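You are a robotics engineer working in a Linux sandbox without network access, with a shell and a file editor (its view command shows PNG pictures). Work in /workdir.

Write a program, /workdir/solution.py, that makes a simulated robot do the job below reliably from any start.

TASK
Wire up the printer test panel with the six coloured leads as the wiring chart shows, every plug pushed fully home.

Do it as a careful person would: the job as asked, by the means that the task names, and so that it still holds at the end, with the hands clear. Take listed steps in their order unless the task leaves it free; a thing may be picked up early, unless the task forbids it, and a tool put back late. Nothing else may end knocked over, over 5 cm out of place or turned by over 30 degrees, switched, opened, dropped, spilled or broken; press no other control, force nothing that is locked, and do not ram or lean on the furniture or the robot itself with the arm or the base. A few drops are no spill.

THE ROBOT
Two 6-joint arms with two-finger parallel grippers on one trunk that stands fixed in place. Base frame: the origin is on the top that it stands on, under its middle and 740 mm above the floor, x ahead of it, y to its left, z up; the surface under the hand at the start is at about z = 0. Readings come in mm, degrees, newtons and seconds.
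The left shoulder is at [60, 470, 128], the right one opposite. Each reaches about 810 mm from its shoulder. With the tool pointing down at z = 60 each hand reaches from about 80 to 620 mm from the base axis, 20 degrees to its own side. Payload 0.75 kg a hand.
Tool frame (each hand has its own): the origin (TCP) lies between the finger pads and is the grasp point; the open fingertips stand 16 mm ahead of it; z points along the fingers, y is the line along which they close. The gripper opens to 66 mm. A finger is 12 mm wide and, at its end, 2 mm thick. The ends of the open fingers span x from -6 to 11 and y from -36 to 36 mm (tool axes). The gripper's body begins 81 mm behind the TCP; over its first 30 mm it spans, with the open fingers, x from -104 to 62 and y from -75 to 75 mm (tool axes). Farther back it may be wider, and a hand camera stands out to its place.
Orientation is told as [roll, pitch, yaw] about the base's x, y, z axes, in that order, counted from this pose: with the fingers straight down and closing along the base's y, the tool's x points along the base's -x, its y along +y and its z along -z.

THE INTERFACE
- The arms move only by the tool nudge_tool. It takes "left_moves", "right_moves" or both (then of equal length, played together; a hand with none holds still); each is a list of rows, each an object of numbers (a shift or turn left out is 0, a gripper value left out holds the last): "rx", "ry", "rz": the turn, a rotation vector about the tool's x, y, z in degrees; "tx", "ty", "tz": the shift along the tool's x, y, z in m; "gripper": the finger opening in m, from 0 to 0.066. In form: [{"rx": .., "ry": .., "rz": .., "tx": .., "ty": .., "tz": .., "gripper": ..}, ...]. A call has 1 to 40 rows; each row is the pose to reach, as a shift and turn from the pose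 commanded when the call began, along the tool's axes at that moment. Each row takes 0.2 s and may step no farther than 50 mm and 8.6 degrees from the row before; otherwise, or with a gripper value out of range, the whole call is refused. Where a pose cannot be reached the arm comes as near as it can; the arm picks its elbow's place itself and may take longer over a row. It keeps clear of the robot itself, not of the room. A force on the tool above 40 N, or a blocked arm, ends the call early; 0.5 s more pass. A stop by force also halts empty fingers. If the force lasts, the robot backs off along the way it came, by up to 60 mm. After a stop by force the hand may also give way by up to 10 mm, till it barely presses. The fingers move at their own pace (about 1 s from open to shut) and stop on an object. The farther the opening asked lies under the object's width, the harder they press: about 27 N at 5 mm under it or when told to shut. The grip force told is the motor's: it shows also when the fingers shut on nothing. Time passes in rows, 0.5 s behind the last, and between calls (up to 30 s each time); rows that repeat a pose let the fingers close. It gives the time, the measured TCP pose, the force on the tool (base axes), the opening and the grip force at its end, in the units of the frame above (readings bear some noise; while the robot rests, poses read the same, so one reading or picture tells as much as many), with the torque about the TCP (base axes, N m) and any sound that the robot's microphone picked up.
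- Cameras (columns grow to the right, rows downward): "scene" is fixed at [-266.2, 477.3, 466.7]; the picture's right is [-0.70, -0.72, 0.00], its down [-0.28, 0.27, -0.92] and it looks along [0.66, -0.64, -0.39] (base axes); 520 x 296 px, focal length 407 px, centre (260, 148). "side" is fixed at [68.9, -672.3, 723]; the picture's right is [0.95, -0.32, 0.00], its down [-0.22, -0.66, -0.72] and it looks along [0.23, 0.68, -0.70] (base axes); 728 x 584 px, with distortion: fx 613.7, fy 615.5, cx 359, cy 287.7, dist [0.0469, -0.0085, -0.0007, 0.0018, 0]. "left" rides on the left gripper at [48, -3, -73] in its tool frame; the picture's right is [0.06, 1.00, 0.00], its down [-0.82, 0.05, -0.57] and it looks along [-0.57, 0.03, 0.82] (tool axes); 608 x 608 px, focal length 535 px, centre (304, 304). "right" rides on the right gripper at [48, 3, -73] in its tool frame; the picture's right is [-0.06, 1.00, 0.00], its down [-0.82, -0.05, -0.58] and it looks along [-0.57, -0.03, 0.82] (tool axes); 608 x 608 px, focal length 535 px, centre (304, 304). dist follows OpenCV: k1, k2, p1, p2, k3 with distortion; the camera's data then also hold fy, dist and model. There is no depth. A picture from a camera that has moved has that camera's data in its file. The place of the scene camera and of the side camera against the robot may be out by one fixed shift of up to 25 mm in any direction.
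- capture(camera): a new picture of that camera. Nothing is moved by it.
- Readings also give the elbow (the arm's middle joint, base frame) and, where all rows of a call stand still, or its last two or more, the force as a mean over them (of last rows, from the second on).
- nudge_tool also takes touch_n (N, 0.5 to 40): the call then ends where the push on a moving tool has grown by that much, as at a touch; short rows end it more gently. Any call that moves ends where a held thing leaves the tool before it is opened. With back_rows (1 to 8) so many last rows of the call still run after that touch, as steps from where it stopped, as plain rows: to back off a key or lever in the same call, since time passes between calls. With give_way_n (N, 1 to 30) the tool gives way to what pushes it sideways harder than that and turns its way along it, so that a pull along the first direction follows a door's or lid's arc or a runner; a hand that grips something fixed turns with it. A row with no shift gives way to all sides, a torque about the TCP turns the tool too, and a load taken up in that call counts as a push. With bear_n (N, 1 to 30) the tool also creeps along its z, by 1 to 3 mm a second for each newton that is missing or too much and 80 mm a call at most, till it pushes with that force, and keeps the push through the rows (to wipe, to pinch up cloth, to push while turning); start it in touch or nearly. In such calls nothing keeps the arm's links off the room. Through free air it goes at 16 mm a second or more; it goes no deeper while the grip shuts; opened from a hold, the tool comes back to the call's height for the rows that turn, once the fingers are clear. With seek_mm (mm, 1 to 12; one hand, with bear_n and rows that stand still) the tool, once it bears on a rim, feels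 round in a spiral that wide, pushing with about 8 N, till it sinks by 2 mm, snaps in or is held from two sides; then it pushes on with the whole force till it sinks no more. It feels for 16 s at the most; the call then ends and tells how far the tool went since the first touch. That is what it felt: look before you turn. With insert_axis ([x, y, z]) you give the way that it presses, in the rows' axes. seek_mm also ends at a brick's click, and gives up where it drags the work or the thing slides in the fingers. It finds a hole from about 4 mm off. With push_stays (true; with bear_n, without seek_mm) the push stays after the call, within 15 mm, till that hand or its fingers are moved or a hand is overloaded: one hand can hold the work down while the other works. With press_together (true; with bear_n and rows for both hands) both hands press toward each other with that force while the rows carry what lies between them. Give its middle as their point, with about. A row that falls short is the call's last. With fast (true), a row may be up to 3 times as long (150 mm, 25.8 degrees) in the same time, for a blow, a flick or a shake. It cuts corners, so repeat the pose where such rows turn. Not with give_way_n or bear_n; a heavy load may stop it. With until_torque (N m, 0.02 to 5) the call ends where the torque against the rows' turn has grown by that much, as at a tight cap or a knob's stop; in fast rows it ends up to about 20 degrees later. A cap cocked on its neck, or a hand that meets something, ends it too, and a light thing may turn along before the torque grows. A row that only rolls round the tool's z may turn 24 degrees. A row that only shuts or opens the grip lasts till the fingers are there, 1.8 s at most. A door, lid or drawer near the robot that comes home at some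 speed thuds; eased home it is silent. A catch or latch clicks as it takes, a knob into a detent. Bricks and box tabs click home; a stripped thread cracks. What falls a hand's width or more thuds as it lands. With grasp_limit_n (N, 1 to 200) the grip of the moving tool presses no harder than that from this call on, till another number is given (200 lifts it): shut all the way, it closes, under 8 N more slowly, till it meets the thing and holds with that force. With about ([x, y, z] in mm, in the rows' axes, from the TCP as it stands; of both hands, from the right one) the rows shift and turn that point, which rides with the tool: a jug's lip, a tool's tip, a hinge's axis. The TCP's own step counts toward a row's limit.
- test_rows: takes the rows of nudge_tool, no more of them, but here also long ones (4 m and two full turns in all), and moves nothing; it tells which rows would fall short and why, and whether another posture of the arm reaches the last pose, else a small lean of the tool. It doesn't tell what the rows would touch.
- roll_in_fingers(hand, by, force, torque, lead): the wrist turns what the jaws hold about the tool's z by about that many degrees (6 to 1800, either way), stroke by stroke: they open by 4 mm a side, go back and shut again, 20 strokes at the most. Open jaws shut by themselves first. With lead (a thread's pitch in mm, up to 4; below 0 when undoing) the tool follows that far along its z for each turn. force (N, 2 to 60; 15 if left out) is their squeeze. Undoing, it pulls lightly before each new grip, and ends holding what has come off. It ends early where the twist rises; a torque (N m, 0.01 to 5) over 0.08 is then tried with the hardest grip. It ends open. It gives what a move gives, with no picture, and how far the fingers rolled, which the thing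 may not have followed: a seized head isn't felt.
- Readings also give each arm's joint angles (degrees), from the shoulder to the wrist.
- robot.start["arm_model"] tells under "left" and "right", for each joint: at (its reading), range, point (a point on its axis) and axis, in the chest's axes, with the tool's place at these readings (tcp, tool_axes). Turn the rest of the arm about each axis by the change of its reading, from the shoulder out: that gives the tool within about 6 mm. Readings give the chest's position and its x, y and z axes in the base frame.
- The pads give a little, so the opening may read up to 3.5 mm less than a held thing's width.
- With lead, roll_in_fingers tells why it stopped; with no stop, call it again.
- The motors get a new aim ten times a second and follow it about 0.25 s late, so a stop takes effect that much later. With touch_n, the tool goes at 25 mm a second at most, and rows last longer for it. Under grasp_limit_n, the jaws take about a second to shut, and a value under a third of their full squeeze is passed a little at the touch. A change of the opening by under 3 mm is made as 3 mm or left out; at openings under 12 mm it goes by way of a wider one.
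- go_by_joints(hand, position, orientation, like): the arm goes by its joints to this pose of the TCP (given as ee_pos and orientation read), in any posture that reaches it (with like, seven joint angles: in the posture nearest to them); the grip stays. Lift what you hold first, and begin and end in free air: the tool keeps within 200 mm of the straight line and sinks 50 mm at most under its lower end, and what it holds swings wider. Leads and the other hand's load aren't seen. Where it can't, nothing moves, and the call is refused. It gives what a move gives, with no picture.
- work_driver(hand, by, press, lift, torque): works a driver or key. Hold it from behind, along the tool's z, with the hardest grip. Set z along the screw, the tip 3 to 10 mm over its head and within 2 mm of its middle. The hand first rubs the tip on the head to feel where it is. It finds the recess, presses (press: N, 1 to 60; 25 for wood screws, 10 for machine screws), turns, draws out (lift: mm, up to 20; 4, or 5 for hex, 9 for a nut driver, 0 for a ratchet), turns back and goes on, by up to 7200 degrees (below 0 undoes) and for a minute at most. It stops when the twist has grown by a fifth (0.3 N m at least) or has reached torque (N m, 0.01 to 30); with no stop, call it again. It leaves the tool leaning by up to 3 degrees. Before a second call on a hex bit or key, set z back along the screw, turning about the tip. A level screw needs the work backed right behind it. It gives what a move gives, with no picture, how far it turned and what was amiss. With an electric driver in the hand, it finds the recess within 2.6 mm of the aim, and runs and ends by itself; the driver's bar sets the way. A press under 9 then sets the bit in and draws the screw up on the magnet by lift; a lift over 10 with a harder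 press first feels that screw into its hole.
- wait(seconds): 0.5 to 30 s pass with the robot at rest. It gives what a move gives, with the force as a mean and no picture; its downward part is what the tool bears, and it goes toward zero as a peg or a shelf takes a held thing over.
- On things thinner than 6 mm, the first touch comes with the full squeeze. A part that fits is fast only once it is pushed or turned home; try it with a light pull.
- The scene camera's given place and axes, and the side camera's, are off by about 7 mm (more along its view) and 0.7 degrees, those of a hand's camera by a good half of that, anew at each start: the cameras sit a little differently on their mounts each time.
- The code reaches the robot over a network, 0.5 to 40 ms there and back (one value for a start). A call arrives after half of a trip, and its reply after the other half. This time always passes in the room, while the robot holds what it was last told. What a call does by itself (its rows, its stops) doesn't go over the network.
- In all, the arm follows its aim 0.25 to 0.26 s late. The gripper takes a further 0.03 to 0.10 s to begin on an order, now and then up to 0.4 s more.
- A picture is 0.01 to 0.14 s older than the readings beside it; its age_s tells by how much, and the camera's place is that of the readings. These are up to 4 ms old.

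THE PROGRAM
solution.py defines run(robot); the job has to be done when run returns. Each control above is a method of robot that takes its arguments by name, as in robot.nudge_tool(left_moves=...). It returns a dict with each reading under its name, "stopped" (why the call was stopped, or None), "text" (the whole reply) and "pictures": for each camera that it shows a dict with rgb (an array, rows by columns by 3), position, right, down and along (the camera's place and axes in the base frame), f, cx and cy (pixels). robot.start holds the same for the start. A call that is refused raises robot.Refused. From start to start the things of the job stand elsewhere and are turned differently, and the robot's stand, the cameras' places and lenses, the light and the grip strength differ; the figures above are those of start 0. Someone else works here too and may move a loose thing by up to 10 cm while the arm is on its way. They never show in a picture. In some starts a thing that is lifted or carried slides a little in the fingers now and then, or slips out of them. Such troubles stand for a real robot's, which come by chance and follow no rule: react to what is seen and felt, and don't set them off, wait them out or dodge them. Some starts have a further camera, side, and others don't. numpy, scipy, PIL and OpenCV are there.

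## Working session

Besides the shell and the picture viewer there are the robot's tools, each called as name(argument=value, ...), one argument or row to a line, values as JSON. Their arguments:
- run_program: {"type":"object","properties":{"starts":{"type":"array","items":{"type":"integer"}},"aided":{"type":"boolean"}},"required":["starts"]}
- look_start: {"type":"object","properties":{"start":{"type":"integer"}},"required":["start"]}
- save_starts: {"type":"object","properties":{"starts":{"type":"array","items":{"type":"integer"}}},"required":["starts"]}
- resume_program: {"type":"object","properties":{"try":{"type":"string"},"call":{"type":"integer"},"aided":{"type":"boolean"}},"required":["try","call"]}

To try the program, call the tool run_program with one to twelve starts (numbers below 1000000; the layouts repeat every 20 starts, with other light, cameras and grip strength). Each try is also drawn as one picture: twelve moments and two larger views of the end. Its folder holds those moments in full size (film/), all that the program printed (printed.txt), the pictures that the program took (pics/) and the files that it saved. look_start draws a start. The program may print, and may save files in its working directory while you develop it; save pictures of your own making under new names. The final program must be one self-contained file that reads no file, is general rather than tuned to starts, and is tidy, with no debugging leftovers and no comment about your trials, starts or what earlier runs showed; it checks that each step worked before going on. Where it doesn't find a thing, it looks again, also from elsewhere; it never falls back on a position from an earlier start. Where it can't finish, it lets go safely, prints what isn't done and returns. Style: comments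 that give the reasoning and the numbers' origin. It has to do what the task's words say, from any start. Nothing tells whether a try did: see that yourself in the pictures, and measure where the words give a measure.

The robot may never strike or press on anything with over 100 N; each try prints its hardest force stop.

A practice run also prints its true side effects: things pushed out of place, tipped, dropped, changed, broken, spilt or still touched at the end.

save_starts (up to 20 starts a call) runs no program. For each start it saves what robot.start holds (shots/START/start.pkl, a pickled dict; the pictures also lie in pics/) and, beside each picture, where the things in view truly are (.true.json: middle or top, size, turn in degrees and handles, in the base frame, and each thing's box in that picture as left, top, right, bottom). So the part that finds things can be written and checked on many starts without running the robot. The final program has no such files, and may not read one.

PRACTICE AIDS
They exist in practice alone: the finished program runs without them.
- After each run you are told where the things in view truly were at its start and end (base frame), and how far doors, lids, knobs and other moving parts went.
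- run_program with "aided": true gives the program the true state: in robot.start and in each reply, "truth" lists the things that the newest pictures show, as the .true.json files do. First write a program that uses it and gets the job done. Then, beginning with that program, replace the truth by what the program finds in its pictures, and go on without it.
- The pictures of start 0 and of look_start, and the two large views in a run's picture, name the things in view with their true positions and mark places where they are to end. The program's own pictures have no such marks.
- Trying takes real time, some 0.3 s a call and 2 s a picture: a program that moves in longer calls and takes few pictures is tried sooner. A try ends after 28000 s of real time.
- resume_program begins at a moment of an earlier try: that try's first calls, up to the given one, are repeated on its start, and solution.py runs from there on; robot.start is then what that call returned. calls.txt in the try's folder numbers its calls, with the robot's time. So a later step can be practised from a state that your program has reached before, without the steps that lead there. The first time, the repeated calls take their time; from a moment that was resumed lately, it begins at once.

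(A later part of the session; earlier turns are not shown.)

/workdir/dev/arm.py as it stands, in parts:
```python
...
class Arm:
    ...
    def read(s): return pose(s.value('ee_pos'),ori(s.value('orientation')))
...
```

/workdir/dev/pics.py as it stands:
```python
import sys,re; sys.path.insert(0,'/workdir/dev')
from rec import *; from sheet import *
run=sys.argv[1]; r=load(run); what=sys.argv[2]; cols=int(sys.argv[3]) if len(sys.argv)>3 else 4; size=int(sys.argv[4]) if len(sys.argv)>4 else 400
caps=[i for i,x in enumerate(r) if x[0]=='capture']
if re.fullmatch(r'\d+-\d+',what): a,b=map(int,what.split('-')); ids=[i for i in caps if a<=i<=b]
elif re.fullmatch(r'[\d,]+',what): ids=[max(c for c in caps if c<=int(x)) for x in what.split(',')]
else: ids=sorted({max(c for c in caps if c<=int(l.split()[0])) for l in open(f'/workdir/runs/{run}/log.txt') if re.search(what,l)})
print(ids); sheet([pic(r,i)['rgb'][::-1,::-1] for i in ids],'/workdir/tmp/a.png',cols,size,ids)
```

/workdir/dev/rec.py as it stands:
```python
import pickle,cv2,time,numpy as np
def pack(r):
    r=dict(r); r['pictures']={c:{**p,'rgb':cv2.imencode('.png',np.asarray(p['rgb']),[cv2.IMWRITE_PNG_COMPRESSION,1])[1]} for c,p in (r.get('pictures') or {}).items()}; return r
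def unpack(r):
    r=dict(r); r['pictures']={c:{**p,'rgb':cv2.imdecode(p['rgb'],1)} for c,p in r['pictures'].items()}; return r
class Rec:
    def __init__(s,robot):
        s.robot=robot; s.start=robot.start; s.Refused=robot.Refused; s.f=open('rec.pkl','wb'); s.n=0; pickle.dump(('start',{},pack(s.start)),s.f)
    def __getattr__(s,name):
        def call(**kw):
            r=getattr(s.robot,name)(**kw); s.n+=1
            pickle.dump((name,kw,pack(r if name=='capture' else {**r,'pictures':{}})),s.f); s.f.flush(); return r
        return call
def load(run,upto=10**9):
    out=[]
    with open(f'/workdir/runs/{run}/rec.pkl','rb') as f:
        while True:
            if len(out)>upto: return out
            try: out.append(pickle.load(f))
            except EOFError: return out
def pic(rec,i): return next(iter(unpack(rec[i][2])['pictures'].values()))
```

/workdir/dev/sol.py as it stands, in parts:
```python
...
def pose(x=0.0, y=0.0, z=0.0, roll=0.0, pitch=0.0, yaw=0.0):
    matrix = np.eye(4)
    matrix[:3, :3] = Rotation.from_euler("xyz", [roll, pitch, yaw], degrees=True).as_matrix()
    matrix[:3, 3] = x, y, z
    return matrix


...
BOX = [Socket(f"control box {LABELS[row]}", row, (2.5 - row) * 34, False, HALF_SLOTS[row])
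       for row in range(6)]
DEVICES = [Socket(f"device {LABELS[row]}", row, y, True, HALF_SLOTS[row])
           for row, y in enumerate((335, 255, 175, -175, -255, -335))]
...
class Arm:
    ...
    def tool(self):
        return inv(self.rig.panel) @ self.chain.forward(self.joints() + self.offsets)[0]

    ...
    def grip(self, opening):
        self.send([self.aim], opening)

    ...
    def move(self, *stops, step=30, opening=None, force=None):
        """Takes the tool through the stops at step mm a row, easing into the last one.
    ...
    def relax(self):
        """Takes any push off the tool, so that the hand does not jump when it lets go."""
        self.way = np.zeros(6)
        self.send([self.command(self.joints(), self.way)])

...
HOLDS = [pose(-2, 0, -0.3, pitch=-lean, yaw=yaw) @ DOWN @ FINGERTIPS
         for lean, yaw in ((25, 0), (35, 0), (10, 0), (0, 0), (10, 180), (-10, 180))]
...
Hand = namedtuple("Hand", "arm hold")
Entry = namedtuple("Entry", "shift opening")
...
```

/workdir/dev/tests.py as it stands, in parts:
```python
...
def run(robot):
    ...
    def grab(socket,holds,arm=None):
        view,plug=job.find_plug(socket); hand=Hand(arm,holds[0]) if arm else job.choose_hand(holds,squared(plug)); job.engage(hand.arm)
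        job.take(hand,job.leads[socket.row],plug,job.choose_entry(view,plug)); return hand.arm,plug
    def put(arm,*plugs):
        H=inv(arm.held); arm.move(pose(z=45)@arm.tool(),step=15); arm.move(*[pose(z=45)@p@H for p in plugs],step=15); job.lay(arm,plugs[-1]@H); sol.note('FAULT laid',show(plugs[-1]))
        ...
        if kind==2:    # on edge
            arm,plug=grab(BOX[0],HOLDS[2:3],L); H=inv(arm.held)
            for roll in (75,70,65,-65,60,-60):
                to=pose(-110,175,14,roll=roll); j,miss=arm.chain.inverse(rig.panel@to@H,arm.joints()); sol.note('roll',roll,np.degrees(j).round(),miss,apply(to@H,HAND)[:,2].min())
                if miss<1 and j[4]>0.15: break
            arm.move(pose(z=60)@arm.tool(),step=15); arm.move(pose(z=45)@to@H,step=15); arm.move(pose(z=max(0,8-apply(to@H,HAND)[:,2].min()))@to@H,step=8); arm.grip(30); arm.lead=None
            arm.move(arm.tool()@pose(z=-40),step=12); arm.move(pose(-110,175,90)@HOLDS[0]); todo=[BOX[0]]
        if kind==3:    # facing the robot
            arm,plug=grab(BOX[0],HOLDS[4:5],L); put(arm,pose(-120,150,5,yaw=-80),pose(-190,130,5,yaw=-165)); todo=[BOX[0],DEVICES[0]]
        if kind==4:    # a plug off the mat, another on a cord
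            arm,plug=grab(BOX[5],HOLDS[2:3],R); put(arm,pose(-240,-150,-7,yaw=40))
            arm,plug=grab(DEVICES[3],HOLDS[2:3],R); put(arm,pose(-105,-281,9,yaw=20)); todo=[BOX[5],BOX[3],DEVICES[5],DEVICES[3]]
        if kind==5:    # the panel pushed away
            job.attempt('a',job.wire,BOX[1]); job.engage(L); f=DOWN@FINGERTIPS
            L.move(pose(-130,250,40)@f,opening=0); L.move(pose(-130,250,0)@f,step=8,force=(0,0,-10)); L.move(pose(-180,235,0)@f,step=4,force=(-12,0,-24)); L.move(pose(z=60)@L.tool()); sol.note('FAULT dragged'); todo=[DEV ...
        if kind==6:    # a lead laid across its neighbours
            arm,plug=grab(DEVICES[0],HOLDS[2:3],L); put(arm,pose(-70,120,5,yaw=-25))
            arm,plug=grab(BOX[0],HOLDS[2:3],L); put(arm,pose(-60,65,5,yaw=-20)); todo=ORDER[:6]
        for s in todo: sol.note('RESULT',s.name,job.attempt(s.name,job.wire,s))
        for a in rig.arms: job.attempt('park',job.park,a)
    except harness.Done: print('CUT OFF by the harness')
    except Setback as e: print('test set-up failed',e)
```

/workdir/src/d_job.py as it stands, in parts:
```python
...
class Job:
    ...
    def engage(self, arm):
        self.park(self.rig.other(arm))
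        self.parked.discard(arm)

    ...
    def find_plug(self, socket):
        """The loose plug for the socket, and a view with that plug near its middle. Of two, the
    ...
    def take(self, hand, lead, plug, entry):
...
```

```bash
cd /workdir; for k in 40 65 87 111 124; do echo "== $k"; grep -E "SETBACK|MOVED|FERRY|TOPPLE|FAULT|SEATED|PLUG|RESULT|roll" runs/019_start$k/log.txt | cut -c1-120; done; tail -6 runs/019_start65/log.txt | cut -c1-150; python3 dev/aims.py 019_start65 38 47 | cut -c1-260
```

```text
== 40
39 PLUG control box X red [-62.3 156.9   5.1   0.8  -1.6   0.3] 2
47 roll 75 [ 71.  69.  22. -56. 126.  38.] 123.08974389472374 -36.27351447370907
47 roll 70 [ 71.  70.  23. -51. 126.  42.] 106.83641064555287 -27.06240673559155
47 roll 65 [ 70.  70.   2. -49. 126.  36.] 55.500299936934226 -17.53878928805713
47 roll -65 [ 40.  20. 136. 127.  48. -73.] 1.0703340876716538e-05 -16.798654453857065
57 PLUG control box X red [-57.  162.7   5.   -0.3  -1.5  10.7] 2
97 SEATED control box X 7.3 80 1.0 159.0
97 RESULT control box X True
== 65
39 PLUG control box X red [-62.3 156.9   5.1   0.   -1.7  -0. ] 2
== 87
38 PLUG control box STOP orange [ -62.4 -156.9    5.1   -0.1   -0.7   -0.4] 2
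53 FAULT laid [-240. -150.   -7.    0.    0.   40.]
55 PLUG device E yellow [ -62.2 -338.9    5.2    0.    -1.    -0. ] 2
71 FAULT laid [-105. -281.    9.    0.    0.   20.]
73 PLUG control box STOP orange [-232.1 -124.4   -7.3    0.    -2.2   78.1] 3
118 SEATED control box STOP 7.2 83 1.0 185.0
118 RESULT control box STOP True
120 PLUG control box E yellow [-103.  -280.8    5.4    2.    -5.3   36. ] 2
163 SEATED control box E 7.5 83 1.0 155.0
163 RESULT control box E True
165 PLUG device STOP orange [ -94.5 -206.4    4.9   -0.3   -0.6  -51.6] 2
205 SEATED device STOP 7.5 83 1.0 254.0
205 RESULT device STOP True
207 PLUG device E yellow [-151.7 -182.1    5.1    0.1   -2.3  -83.3] 1
254 SEATED device E 7.6 83 1.0 197.0
254 RESULT device E True
== 111
35 PLUG control box Y green [-62.2  32.7   4.7  -6.4  -1.7  -0.6] 2
76 SEATED control box Y 7.6 75 1.0 106.0
80 FAULT dragged
82 PLUG device Y green [-46.2 102.5   4.9   0.1  -0.7   4.1] 1
121 SEATED device Y 7.8 77 1.0 154.0
121 RESULT device Y True
124 PLUG control box FAN white [-62.2 -33.2   5.   -0.4  -0.3   0.1] 2
164 SEATED control box FAN 7.2 73 0.97 194.0
164 RESULT control box FAN True
== 124
41 PLUG device X red [-62.1 215.    5.    0.4  -0.2   0.2] 2
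56 FAULT laid [-70. 120.   5.   0.   0. -25.]
58 PLUG control box X red [-73.2 121.4   5.   -0.1   3.6 -31.3] 2
73 FAULT laid [-60.  65.   5.   0.   0. -20.]
75 PLUG control box Y green [-62.1  33.    4.9  -0.9   0.1  -0.5] 2
117 SEATED control box Y 6.9 77 1.0 119.0
117 RESULT control box Y True
119 PLUG device Y green [-60.8  94.6   4.8   3.7  -1.3  -3. ] 1
162 SEATED device Y 7.9 77 1.0 139.0
162 RESULT device Y True
164 PLUG control box X red [-66.2  90.4   4.8   0.3   5.4 -44.2] 2
206 SEATED control box X 7.5 63 0.81 130.0
206 RESULT control box X True
208 PLUG control box Z blue [-61.7 280.9   4.8   0.7  -0.2   0.1] 2
210 FERRY [-152.   20.    5.    0.    0.    0.]
230 PLUG control box Z blue [-150.8   20.8    4.9    1.    -0.3  -17.3] 2
272 SEATED control box Z 7.2 79 1.0 159.0
272 RESULT control box Z True
275 PLUG device X red [-47.6 142.7   4.8  -0.7  -0.7  64.2] 1
313 SEATED device X 7.6 78 1.0 189.0
313 RESULT device X True
317 PLUG device Z blue [-164.6  194.7    4.8   -2.1   -0.2   87.9] 1
355 SEATED device Z 7.6 80 1.0 171.0
355 RESULT device Z True
39   entry [((0, 30), 0.0), ((-4, 30), 0.008), ((4, 30), 0.008)] 0.0
41   sight left 112 0.74 surprise 2.4
41   close 86 [-61.8 156.5   5.3  -0.   -1.3  -0.3] 83 0.95 tool [27.9 -1.9 64. ]
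45   sight left 0 0.0 surprise 0.0
45   close 37 [-62.6 156.7   4.9  -1.   -0.    0. ] 116 0.93 tool [-1.6 -3.6 15.2]
46   down [  0.9  -5.5   6.8  -7.1  -3.8 -46. ]
38 l 7 [255.3 164.9 186.1] off [-0.5 -3.6  1.8] q [52.1  3.5 94.4  9.6 86.3 53.3] dq [ 0.2  0.5 -0.8  0.4  0.4 -0.1] F [-0.9  2.6 -0.7] []
40 l 30 [375.6 168.3  98.6] off [2.4 1.4 0.2] q [ 40.   22.3  84.7   8.4  78.8 174.6] dq [-0.4 -0.   0.   0.1 -0.1  0. ] F [-1.7  1.3 -0.4] []
42 l 9 [342.4 170.6  42.6] off [-5.  -1.1 -2.4] q [ 42.4  22.   96.9   9.6  67.2 174.1] dq [ 0.5  0.3  0.2  0.2  0.2 -0.1] F [ 1.4 -0.9  0.5] []
43 l 10 [345.3 166.4  49. ] off [-1.6 -3.7  6.3] q [ 42.5  21.9  95.7   9.5  67.8 174.6] dq [ 0.5 -0.8 -0.1  0.3 -0.  -0.1] F [ 2.3 -1.4 -1.8] []
44 l 1 [345.5 166.1  49.5] off [-1.8 -3.4  5.8] q [ 42.6  21.8  95.7   9.5  67.7 174.6] dq [ 0.4 -0.7 -0.1  0.3  0.1 -0.1] F [ 1.4 -2.3 -0.6] []
46 l 10 [345.1 167.1  40.3] off [ -8.8   2.2 -12.3] q [ 42.6  22.3  96.9   9.4  65.8 174.1] dq [ 0.4  1.   1.2  0.5 -0.4 -0.2] F [ 1.8  0.  14.5] []
```

```bash
cd /workdir; sed -n '/^207 /,$p' runs/019_start87/log.txt | cut -c1-130 | grep -v "sight\|held"; python3 dev/pics.py 019_start87 73,120,165,207,212,216,226,254 4 450
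```

```text
207 PLUG device E yellow [-151.7 -182.1    5.1    0.1   -2.3  -83.3] 1
207   entry [((0, 30), 0.0), ((-4, 30), 0.008), ((4, 30), 0.008)] 0.0
207   ease right [-25.   0.] 165
209   close 85 [-151.8 -182.5    5.2    0.5   -5.   -84.6] 88 1.0 tool [-30.2  -2.7  64.5]
212   close 33 [-152.  -182.7    5.1    0.4   -4.3  -84.9] 124 1.0 tool [-0.5  1.4 12.5]
213   down [ 0.   0.1  0.4  0.  -0.1 -0.1]
222 BRACE [-148.   62.] [-148.4   65.4   -0. ] [-1.5  3.2 11.7]
223   brace [-148.5   65.1   -0.1] [ 7.4  0.6 19.8]
225 LINE [-26.    0.8  13.2] fix [ 0.2 -0.1 -0.5 -0.   0.2  0. ]
227 LINE [-14.5   1.2  -0.4] fix [ 0.3 -0.3 -0.1 -0.   0.  -0.1]
228   near [-8.  -0.6  0.2]
229   near [-4.6 -0.3 -0.9]
230   near [-2.4 -0.6  0.3]
232   touch [ 0.3  1.4 -0.3] [-4.5 -2.   0.7]
234   touch [ 0.8  1.5 -0.1] [-4.7  0.4 -4.7]
236   touch [ 0.8  1.6 -0.2] [-2.3  4.5 -2.1]
238   touch [ 1.   1.5 -0.3] [-1.6  5.3 -1.9]
240   push 7 1.3 [ 1.6  1.  -0.3] [-8.9 -2.9  0.8] [ 6.9  1.3 20.3] [-145.1   69.2   15.4]
242   push 12 1.5 [ 1.9  0.7 -0.4] [-11.8   0.6   0.5] [ 6.   1.6 19.6] [-145.1   69.2   15.4]
244   push 17 2.9 [ 3.6  0.  -0. ] [-15.8   0.5  -2.3] [ 7.   1.1 19.8] [-145.1   69.2   15.4]
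246   push 21 5.1 [ 5.8 -0.  -0.1] [-17.6   0.1   0.4] [ 7.5  0.7 20.1] [-145.1   69.2   15.4]
248   push 25 6.5 [ 7.6 -0.2 -0.4] [-26.4  -3.3   3.9] [ 7.1  2.  20.3] [-145.1   69.1   15.4]
254 SEATED device E 7.6 83 1.0 197.0
254 RESULT device E True
[73, 120, 165, 207, 212, 215, 225, 254]
```

View /workdir/tmp/a.png

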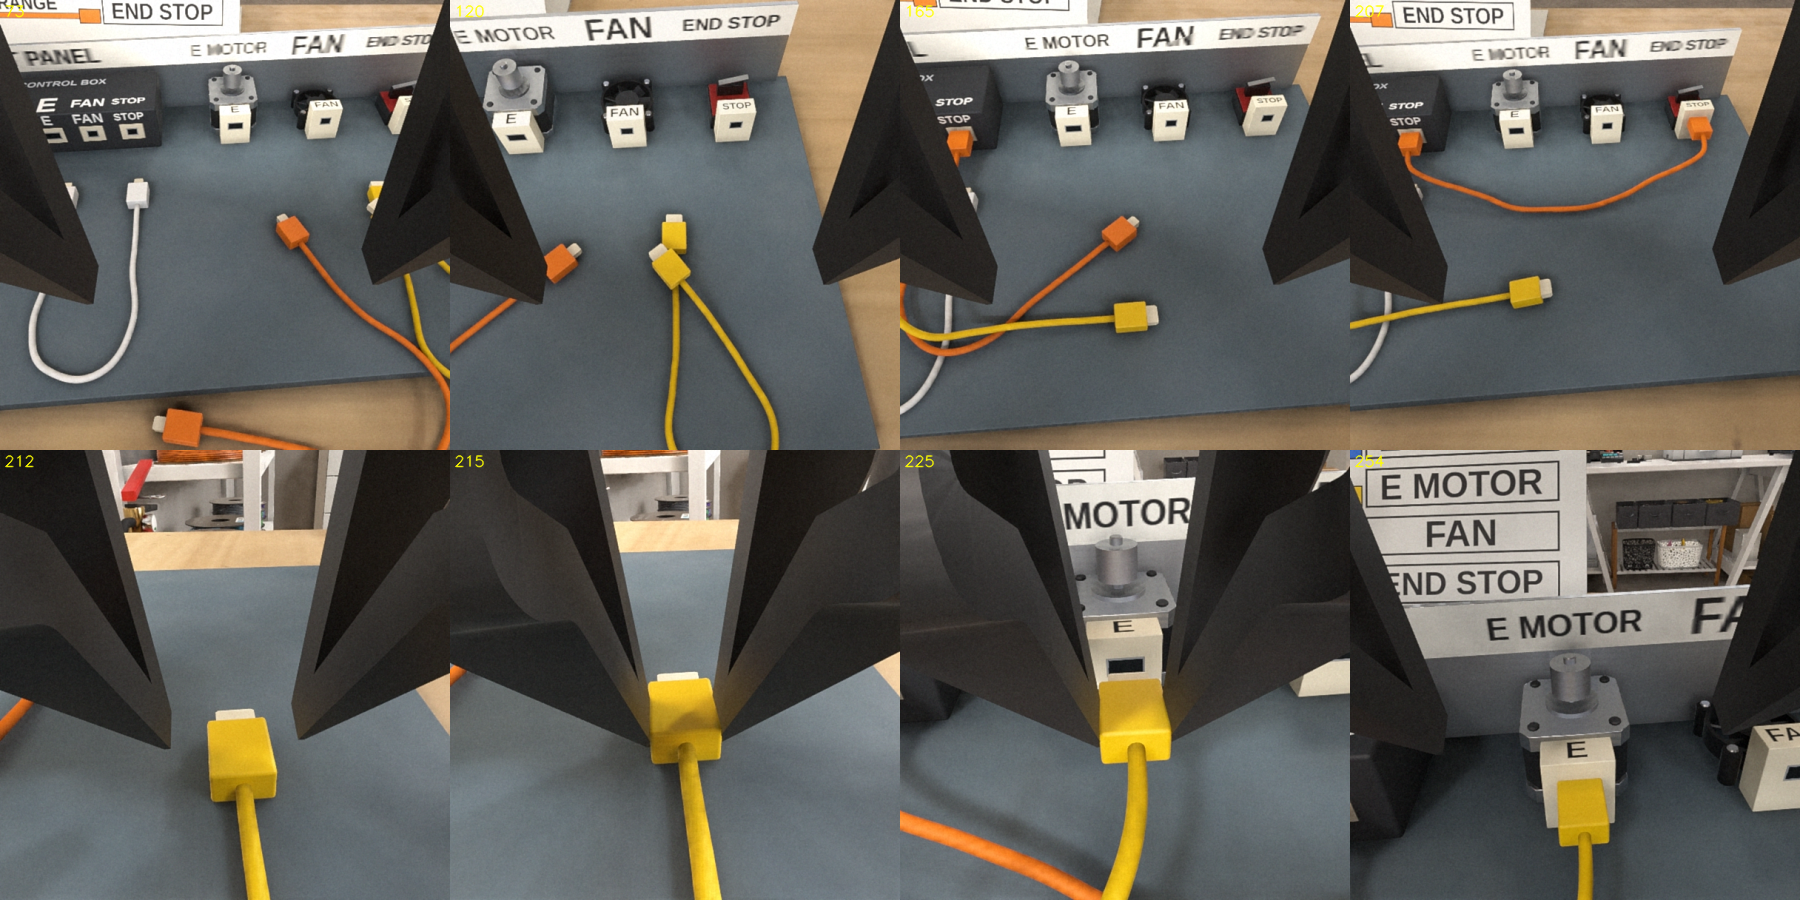

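```bash
cd /workdir; python3 - <<'EOF'
s=open('dev/tests.py').read()
s=s.replace('''            arm,plug=grab(BOX[0],HOLDS[4:5],L); put(arm,pose(-120,150,5,yaw=-80),pose(-190,130,5,yaw=-165)); todo=[BOX[0],DEVICES[0]]
''','''            arm,plug=grab(BOX[0],HOLDS[3:4],L); put(arm,pose(-110,120,5,yaw=-80),pose(-190,110,5,yaw=-175)); todo=[BOX[0],DEVICES[0]]
        if kind==7:    # facing the robot, the way that the near wrist cannot turn
            view,plug=job.find_plug(DEVICES[2]); job.engage(L); L.move(pose(-62,339,90,yaw=-130)@HOLDS[3]); job.take(Hand(L,HOLDS[4]),job.leads[2],plug,Entry(0,30))
            put(L,pose(-100,370,5,yaw=80),pose(-190,370,5,yaw=165)); L.move(pose(-150,300,120)@HOLDS[3]); todo=[DEVICES[2],BOX[2]]
''')
s=s.replace('''L.move(pose(-130,250,40)@f,opening=0); L.move(pose(-130,250,0)@f,step=8,force=(0,0,-10)); L.move(pose(-180,235,0)@f,step=4,force=(-12,0,-24)); L.move(pose(z=60)@L.tool())''',
'''L.move(pose(-30,295,60)@f,opening=0); L.move(pose(-10,295,15)@f,step=8); L.move(pose(95,295,15)@f,step=5,force=(8,0,0)); L.relax(); L.move(pose(-10,0,70)@L.tool())''')
open('dev/tests.py','w').write(s)
EOF
cp dev/tests.py solution.py
```

```text
(no output)
```

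run_program(
  starts=[65,147,111],
)

```text
start 65: the program ran to its end; ended at 184 s after 144 calls; force stops 0; side effects: none; picture: runs/020_start65/film.png
truly, at the start (base frame, mm): red lead middle [266.0, 200.0, 15.0]; red lead plug middle [350.0, 231.0, 17.0], turned -88.0 degrees; red lead plug middle [351.0, 173.0, 17.0], turned -88.0 degrees; green lead middle [270.0, 75.0, 15.0]; green lead plug middle [354.0, 107.0, 17.0], turned -88.0 degrees; green lead plug middle [355.0, 49.0, 17.0], turned -88.0 degrees; blue lead middle [262.0, 323.0, 15.0]; blue lead plug middle [346.0, 355.0, 17.0], turned -88.0 degrees; blue lead plug middle [348.0, 297.0, 17.0], turned -88.0 degrees; yellow lead middle [281.0, -297.0, 15.0]; yellow lead plug middle [365.0, -265.0, 17.0], turned -88.0 degrees; yellow lead plug middle [367.0, -323.0, 17.0], turned -88.0 degrees; white lead middle [274.0, -49.0, 15.0]; white lead plug middle [357.0, -17.0, 17.0], turned -88.0 degrees; white lead plug middle [359.0, -75.0, 17.0], turned -88.0 degrees; orange lead middle [278.0, -173.0, 15.0]
truly, at the end (base frame, mm): red lead middle [348.0, 227.0, 24.0]; red lead plug middle [398.0, 352.0, 32.0], turned -88.0 degrees; red lead plug middle [405.0, 103.0, 32.0], turned -92.0 degrees; green lead middle [270.0, 75.0, 15.0]; green lead plug middle [354.0, 107.0, 17.0], turned -88.0 degrees; green lead plug middle [355.0, 49.0, 17.0], turned -88.0 degrees; blue lead middle [262.0, 323.0, 15.0]; blue lead plug middle [346.0, 355.0, 17.0], turned -88.0 degrees; blue lead plug middle [348.0, 297.0, 17.0], turned -88.0 degrees; yellow lead middle [281.0, -297.0, 15.0]; yellow lead plug middle [365.0, -265.0, 17.0], turned -88.0 degrees; yellow lead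 plug middle [367.0, -323.0, 17.0], turned -88.0 degrees; white lead middle [274.0, -49.0, 15.0]; white lead plug middle [357.0, -17.0, 17.0], turned -88.0 degrees; white lead plug middle [359.0, -75.0, 17.0], turned -88.0 degrees; orange lead middle [278.0, -173.0, 15.0]
Chart: X red, Y green, Z blue, E yellow, FAN white, STOP orange

start 147: the program ran to its end; ended at 72 s after 51 calls; force stops 0; side effects: wr blue lead a is still touched; picture: runs/020_start147/film.png
truly, at the start (base frame, mm): red lead middle [226.0, 192.0, 15.0]; red lead plug middle [308.0, 229.0, 17.0], turned -85.0 degrees; red lead plug middle [314.0, 171.0, 17.0], turned -85.0 degrees; green lead middle [238.0, 68.0, 15.0]; green lead plug middle [320.0, 105.0, 17.0], turned -85.0 degrees; green lead plug middle [325.0, 47.0, 17.0], turned -85.0 degrees; blue lead middle [214.0, 315.0, 15.0]; blue lead plug middle [296.0, 352.0, 17.0], turned -85.0 degrees; blue lead plug middle [302.0, 294.0, 17.0], turned -85.0 degrees; yellow lead middle [273.0, -302.0, 15.0]; yellow lead plug middle [355.0, -265.0, 17.0], turned -85.0 degrees; yellow lead plug middle [360.0, -323.0, 17.0], turned -85.0 degrees; white lead middle [250.0, -55.0, 15.0]; white lead plug middle [332.0, -18.0, 17.0], turned -85.0 degrees; white lead plug middle [337.0, -76.0, 17.0], turned -85.0 degrees; orange lead middle [262.0, -179.0, 15.0]
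truly, at the end (base frame, mm): red lead middle [226.0, 192.0, 15.0]; red lead plug middle [308.0, 229.0, 17.0], turned -85.0 degrees; red lead plug middle [314.0, 171.0, 17.0], turned -85.0 degrees; green lead middle [238.0, 68.0, 15.0]; green lead plug middle [320.0, 105.0, 17.0], turned -85.0 degrees; green lead plug middle [325.0, 47.0, 17.0], turned -85.0 degrees; blue lead middle [199.0, 291.0, 24.0]; blue lead plug middle [160.0, 372.0, 45.0], turned 80.0 degrees; blue lead plug middle [301.0, 294.0, 18.0], turned -71.0 degrees; yellow lead middle [273.0, -302.0, 15.0]; yellow lead plug middle [355.0, -265.0, 17.0], turned -85.0 degrees; yellow lead plug middle [360.0, -323.0, 17.0], turned -85.0 degrees; white lead middle [250.0, -55.0, 15.0]; white lead plug middle [331.0, -18.0, 17.0], turned -85.0 degrees; white lead plug middle [337.0, -76.0, 17.0], turned -85.0 degrees; orange lead middle [262.0, -179.0, 15.0]
Chart: X red, Y green, Z blue, E yellow, FAN white, STOP orange
test set-up failed the left hand does not get where it should

start 111: the program ran to its end; ended at 212 s after 179 calls; force stops 0; side effects: none; picture: runs/020_start111/film.png
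truly, at the start (base frame, mm): red lead middle [230.0, 212.0, 15.0]; red lead plug middle [316.0, 237.0, 17.0], turned -92.0 degrees; red lead plug middle [314.0, 179.0, 17.0], turned -92.0 degrees; green lead middle [227.0, 87.0, 15.0]; green lead plug middle [312.0, 114.0, 17.0], turned -92.0 degrees; green lead plug middle [311.0, 56.0, 17.0], turned -92.0 degrees; blue lead middle [234.0, 335.0, 15.0]; blue lead plug middle [320.0, 361.0, 17.0], turned -92.0 degrees; blue lead plug middle [318.0, 303.0, 17.0], turned -92.0 degrees; yellow lead middle [216.0, -285.0, 15.0]; yellow lead plug middle [302.0, -258.0, 17.0], turned -92.0 degrees; yellow lead plug middle [300.0, -316.0, 17.0], turned -92.0 degrees; white lead middle [223.0, -37.0, 15.0]; white lead plug middle [309.0, -10.0, 17.0], turned -92.0 degrees; white lead plug middle [307.0, -68.0, 17.0], turned -92.0 degrees; orange lead middle [220.0, -161.0, 15.0]
truly, at the end (base frame, mm): red lead middle [281.0, 225.0, 15.0]; red lead plug middle [369.0, 244.0, 17.0], turned -97.0 degrees; red lead plug middle [362.0, 186.0, 17.0], turned -97.0 degrees; green lead middle [344.0, 184.0, 24.0]; green lead plug middle [425.0, 277.0, 32.0], turned -96.0 degrees; green lead plug middle [402.0, 75.0, 32.0], turned -97.0 degrees; blue lead middle [295.0, 348.0, 15.0]; blue lead plug middle [383.0, 367.0, 17.0], turned -96.0 degrees; blue lead plug middle [376.0, 309.0, 17.0], turned -96.0 degrees; yellow lead middle [225.0, -269.0, 15.0]; yellow lead plug middle [312.0, -249.0, 17.0], turned -97.0 degrees; yellow lead plug middle [305.0, -307.0, 17.0], turned -96.0 degrees; white lead middle [290.0, -25.0, 19.0]; white lead plug middle [390.0, -27.0, 32.0], turned -97.0 degrees; white lead plug middle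 [349.0, -74.0, 17.0], turned -101.0 degrees; orange lead middle [239.0, -146.0, 15.0]
Chart: X red, Y green, Z blue, E yellow, FAN white, STOP orange
device Y: the panel is not seen where it was
```

```bash
cd /workdir; for k in 65 147 111; do echo "== $k"; grep -E "SETBACK|MOVED|FERRY|TOPPLE|FAULT|SEATED|PLUG|RESULT|ease|search" runs/020_start$k/log.txt | tail -n +7 | cut -c1-120; done
```

```text
== 65
39 PLUG control box X red [-62.3 156.9   5.1   0.2  -1.8   0.1] 2
54 FAULT laid [-190.  110.    5.    0.    0. -175.]
56 PLUG control box X red [-194.8  101.3    4.9   -1.9    1.5 -117. ] 2
56   ease left [-25.   0.] 138
98 SEATED control box X 7.6 83 1.0 192.0
98 RESULT control box X True
100 PLUG device X red [-63.8 208.    5.1   1.2  -1.4  47.3] 1
100   ease left [-25.   0.] 200
143 SEATED device X 7.6 83 1.0 217.0
143 RESULT device X True
== 147
39 PLUG device Z blue [-62.2 339.    5.2  -0.   -2.   -0.2] 2
== 111
35 PLUG control box Y green [-62.2  32.7   4.7  -7.4  -1.5  -1.1] 2
35   ease left [-25.   0.] 133
78 SEATED control box Y 7.3 77 1.0 106.0
83 FAULT dragged
85 SETBACK device Y the panel is not seen where it was
88   search left 225 91 226 0.99
88 MOVED [400.5  21.2  11.9  -0.    0.   -6.7]
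93 PLUG device Y green [-45.3 103.1   4.7  -0.5  -1.6   5.1] 1
93   ease left [-25.   0.] 183
132 SEATED device Y 7.6 77 1.0 144.0
132 RESULT device Y True
134 PLUG control box FAN white [-62.2 -33.1   5.   -2.6  -0.4  -0.2] 2
134   ease right [-25.   0.] 77
178 SEATED control box FAN 7.3 75 1.0 199.0
178 RESULT control box FAN True
```

```bash
cd /workdir; cat > dev/margins.py <<'EOF'
import sys,re,glob,numpy as np
np.set_printoptions(precision=2,suppress=True,linewidth=200)
def nums(s): return [float(x) for x in re.findall(r'-?\d+\.?\d*(?:e-?\d+)?',s)]
for f in sorted(sum((glob.glob(f'/workdir/runs/{p}*/log.txt') for p in sys.argv[1:]),[])):
    L=open(f).read().split('\n'); held=[];jumps=[];close=[];down=[];seat=[];grip=[];last=None;pushes=[];lines=0
    for l in L:
        n=nums(l)
        if '  down' in l: last=None; down.append(np.linalg.norm(n[1:4]))
        if '  held' in l:
            h=np.array(n[1:7]); held.append(n[8]); grip.append(n[9])
            if last is not None and (abs(h-last)[:3].max()>1.2 or abs(h-last)[3:].max()>5): jumps.append((int(n[0]),(h-last).round(1).tolist()))
            last=h
        if '  close' in l: close.append(n[9])
        if 'SEATED' in l: seat.append(n[-4:])
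        if '  push' in l: pushes.append((n[1],np.linalg.norm(n[6:9])))
        lines+='LINE' in l
    seat=np.array(seat); pushes=np.array(pushes)
    print(f.split('/')[3],'held',min(held),'grip',min(grip),max(grip),'close',min(close),'down',round(max(down),1),'seat',seat.min(0),'push',pushes.max(0),'lines',lines,jumps)
EOF
python3 dev/margins.py 018 015_start11 015_start5 015_start7
```

```text
015_start11 held 0.74 grip 14.8 14.8 close 0.91 down 1.7 seat [  7.  78.   1. 116.] push [29.   27.54] lines 24 []
015_start5 held 0.7 grip 14.8 14.8 close 0.99 down 2.1 seat [  6.6   64.     0.89 133.  ] push [29.   25.28] lines 24 [(353, [0.3, 0.1, -1.2, 0.1, 8.2, 0.5])]
015_start7 held 0.69 grip 15.0 15.0 close 0.97 down 2.7 seat [  7.  74.   1. 132.] push [29.   31.49] lines 24 [(213, [0.9, -0.1, -3.8, -2.1, -18.6, -0.7])]
018_start17 held 0.8 grip 14.8 14.8 close 0.99 down 1.2 seat [  7.1   75.     0.97 120.  ] push [33.   29.33] lines 24 [(229, [0.2, 0.0, -1.2, 0.2, -0.6, 0.1])]
018_start18 held 0.62 grip 14.8 14.8 close 0.99 down 3.1 seat [  6.9  81.    1.  101. ] push [25.   29.14] lines 24 []
018_start19 held 0.72 grip 14.9 14.9 close 1.0 down 2.1 seat [  6.5   38.     0.49 117.  ] push [21.   25.81] lines 24 [(374, [0.0, 0.2, -0.9, 0.4, 6.3, 1.0])]
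018_start21 held 0.69 grip 15.2 15.2 close 0.86 down 3.3 seat [  6.8   49.     0.55 133.  ] push [29.   30.16] lines 25 []
018_start22 held 0.76 grip 14.8 14.8 close 1.0 down 2.5 seat [ 6.8  37.    0.47 99.  ] push [33.   28.15] lines 24 []
018_start26 held 0.8 grip 14.8 14.8 close 0.31 down 3.8 seat [  7.1   62.     0.78 113.  ] push [25.   27.86] lines 24 []
```

```bash
cd /workdir && ls src dev && wc -l src/*.py && cat src/a_shapes.py
```

```text
dev:
__pycache__
aims.py
arm.py
ba0.py
base.py
build.sh
calib.py
draw.py
dump_sights.py
exp.py
faults.py
final.py
fingcal.py
harness.py
joints.py
kin.py
margins.py
pics.py
plug.py
rec.py
replay.py
sheet.py
sol.py
startup.py
sum.sh
tests.py
vis.py
vis2.py
wrapper.py

src:
a_shapes.py
b_vision.py
c_arms.py
d_job.py
  156 src/a_shapes.py
  386 src/b_vision.py
  258 src/c_arms.py
  611 src/d_job.py
 1411 total
"""Wires the printer test panel as its chart shows, with two arms and their hand cameras.

The arms' readings are degrees off and a slot forgives only about 2 mm, so the work is steered by
sight: the known outlines of fingers, sockets and plugs are fitted to the hand cameras' pictures.
Each view of the panel also refines a model of the arms' errors, which carries a hand from one
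view to the next. Lengths are in mm, forces in N, and poses are 4 x 4 matrices.
"""
import itertools
from collections import namedtuple

import cv2
import numpy as np
from numpy.linalg import inv, norm
from scipy.spatial.transform import Rotation


class Setback(Exception):
    """A step did not work; the job recovers and tries again."""


# ---------------------------------------------------------------------------------- geometry

def pose(x=0.0, y=0.0, z=0.0, roll=0.0, pitch=0.0, yaw=0.0):
    matrix = np.eye(4)
    matrix[:3, :3] = Rotation.from_euler("xyz", [roll, pitch, yaw], degrees=True).as_matrix()
    matrix[:3, 3] = x, y, z
    return matrix


def angles(matrix):
    """Roll, pitch and yaw in degrees."""
    return Rotation.from_matrix(matrix[:3, :3]).as_euler("xyz", degrees=True)


def twist(vector):
    """The pose of a shift and a rotation vector."""
    matrix = np.eye(4)
    matrix[:3, :3] = Rotation.from_rotvec(vector[3:]).as_matrix()
    matrix[:3, 3] = vector[:3]
    return matrix


def untwist(matrix):
    return np.r_[matrix[:3, 3], Rotation.from_matrix(matrix[:3, :3]).as_rotvec()]


def apply(matrix, points):
    return np.asarray(points, float) @ matrix[:3, :3].T + matrix[:3, 3]


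def distance(a, b):
    return norm(a[:3, 3] - b[:3, 3])


def between(a, b, share):
    return a @ twist(share * untwist(inv(a) @ b))


def subdivide(start, stops, mm, degrees):
    """Poses along the straight lines through the stops, no farther apart than given."""
    poses = []
    for stop in stops:
        step = untwist(inv(start) @ stop)
        count = int(max(norm(step[:3]) / mm, np.degrees(norm(step[3:])) / degrees)) + 1
        poses += [between(start, stop, (k + 1) / count) for k in range(count)]
        start = stop
    return poses


def spread(mm, degrees, pivot=(0, 0, 0)):
    """Covariance of a pose that is this unsure in place and in turn about the pivot."""
    lever = np.eye(6)
    lever[:3, 3:] = np.cross(np.eye(3), pivot)
    sigma = np.r_[np.broadcast_to(mm, 3), np.radians(np.broadcast_to(degrees, 3))]
    return lever @ np.diag(sigma ** 2) @ lever.T


def grid(xs, ys, zs):
    return np.array(list(itertools.product(xs, ys, zs)), float)


def blocked(eye, points, low, high):
    """Which sight lines from the eye to the points pass through the box from low to high."""
    rays = points - eye + 1e-9
    a, b = (np.array(low) - eye) / rays, (np.array(high) - eye) / rays
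    enter, leave = np.minimum(a, b).max(1), np.maximum(a, b).min(1)
    return (enter < leave) & (enter < 1) & (leave > 0)


# ------------------------------------------------------------------------------------- shapes
# Sizes of the panel, plugs and fingers are measured in the hand cameras' pictures.
# Panel frame: origin on the mat under the middle of the control box's face, x into the sockets,
# y to the left. All twelve sockets lie in the plane x = 0, labelled in the order of the chart's
# rows: the box's at a pitch of 34, the devices' at a pitch of 80 on both sides of it.

Socket = namedtuple("Socket", "name row y on_device half_slot")
LABELS = ("X", "Y", "Z", "E", "FAN", "STOP")
MOTORS = 4  # the first rows; they have the wider slots
HALF_SLOTS = MOTORS * (6.1,) + 2 * (4.1,)
BOX = [Socket(f"control box {LABELS[row]}", row, (2.5 - row) * 34, False, HALF_SLOTS[row])
       for row in range(6)]
DEVICES = [Socket(f"device {LABELS[row]}", row, y, True, HALF_SLOTS[row])
           for row, y in enumerate((335, 255, 175, -175, -255, -335))]
SOCKETS = BOX + DEVICES
SLOT_Z = 19.5
MAT_THICKNESS = 12.0

# Plug frame: origin in the middle of the 20 x 16 x 10 body, x along the nose. The plug is home
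# when its body meets the socket's face, that is, with the whole nose inside.
NOSE = 7.3
TIP = 10 + NOSE
_ROUND = grid((0, 1), (0, 1), (0, 1))[1:]
BODY = np.concatenate([corner * ([9.2, 7.25, 4.25] + 0.75 * _ROUND / norm(_ROUND, axis=1)[:, None])
                       for corner in grid((-1, 1), (-1, 1), (-1, 1))])

# A lead's colour, the weights of red, green and blue that set it off from the mat, the fingers
# and the cream sockets, and the half width of its plugs' noses.
Lead = namedtuple("Lead", "colour channel half_nose")
CHANNELS = {"red": (1, -0.5, -0.5), "green": (-0.5, 1, -0.5), "blue": (-0.7, -0.1, 0.8),
            "yellow": (0.5, 0.5, -1), "orange": (0.9, 0, -0.9), "white": (0, 0.3, 0.7)}
# Each colour's range of hues and least saturation; in strong light yellow goes pale and greenish.
HUES = {"red": (-13, 13, 0.5), "orange": (13, 41, 0.48), "yellow": (41, 95, 0.33),
        "green": (105, 170, 0.38), "blue": (196, 240, 0.5)}
CREAM = np.array([1, 0, -0.35])
MAT_RGB = np.array([80.0, 92.0, 102.0])

DOWN = pose(pitch=180)  # the tool with its fingers straight down, closing along y


def ground(x, y):
    """The height that a plug rests on. The mat ends 213 before the sockets and 390 to each side."""
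    return -MAT_THICKNESS * np.clip(np.maximum(-213 - x, abs(y) - 390) / 10, 0, 1)


def mouth(socket):
    return pose(0, socket.y, SLOT_Z)


def plugged(socket, depth=NOSE):
    """A plug in line with the socket, its tip this deep inside."""
    return mouth(socket) @ pose(depth - TIP)


def nose_corners(lead):
    """The nose is 5.7 high and ends in a 1.2 chamfer."""
    half = lead.half_nose
    return np.r_[grid((10, TIP - 1.2), (-half, half), (-2.85, 2.85)),
                 grid((TIP,), (1.2 - half, half - 1.2), (-1.65, 1.65))]


def finger_corners(opening, side):
    """A finger's silhouette as its camera sees it, in the tool frame: far edge, tip, near edge."""
    return np.array([[-16.6, 4.0, -23.8], [-2.1, 0, 16.2], [9.2, 0, 16.0], [8.0, 2.0, 15.5],
                     [12.95, 13.15, -9.5]]) * [1, side, 1] + [0, side * (opening / 2 - 0.07), 0]
```

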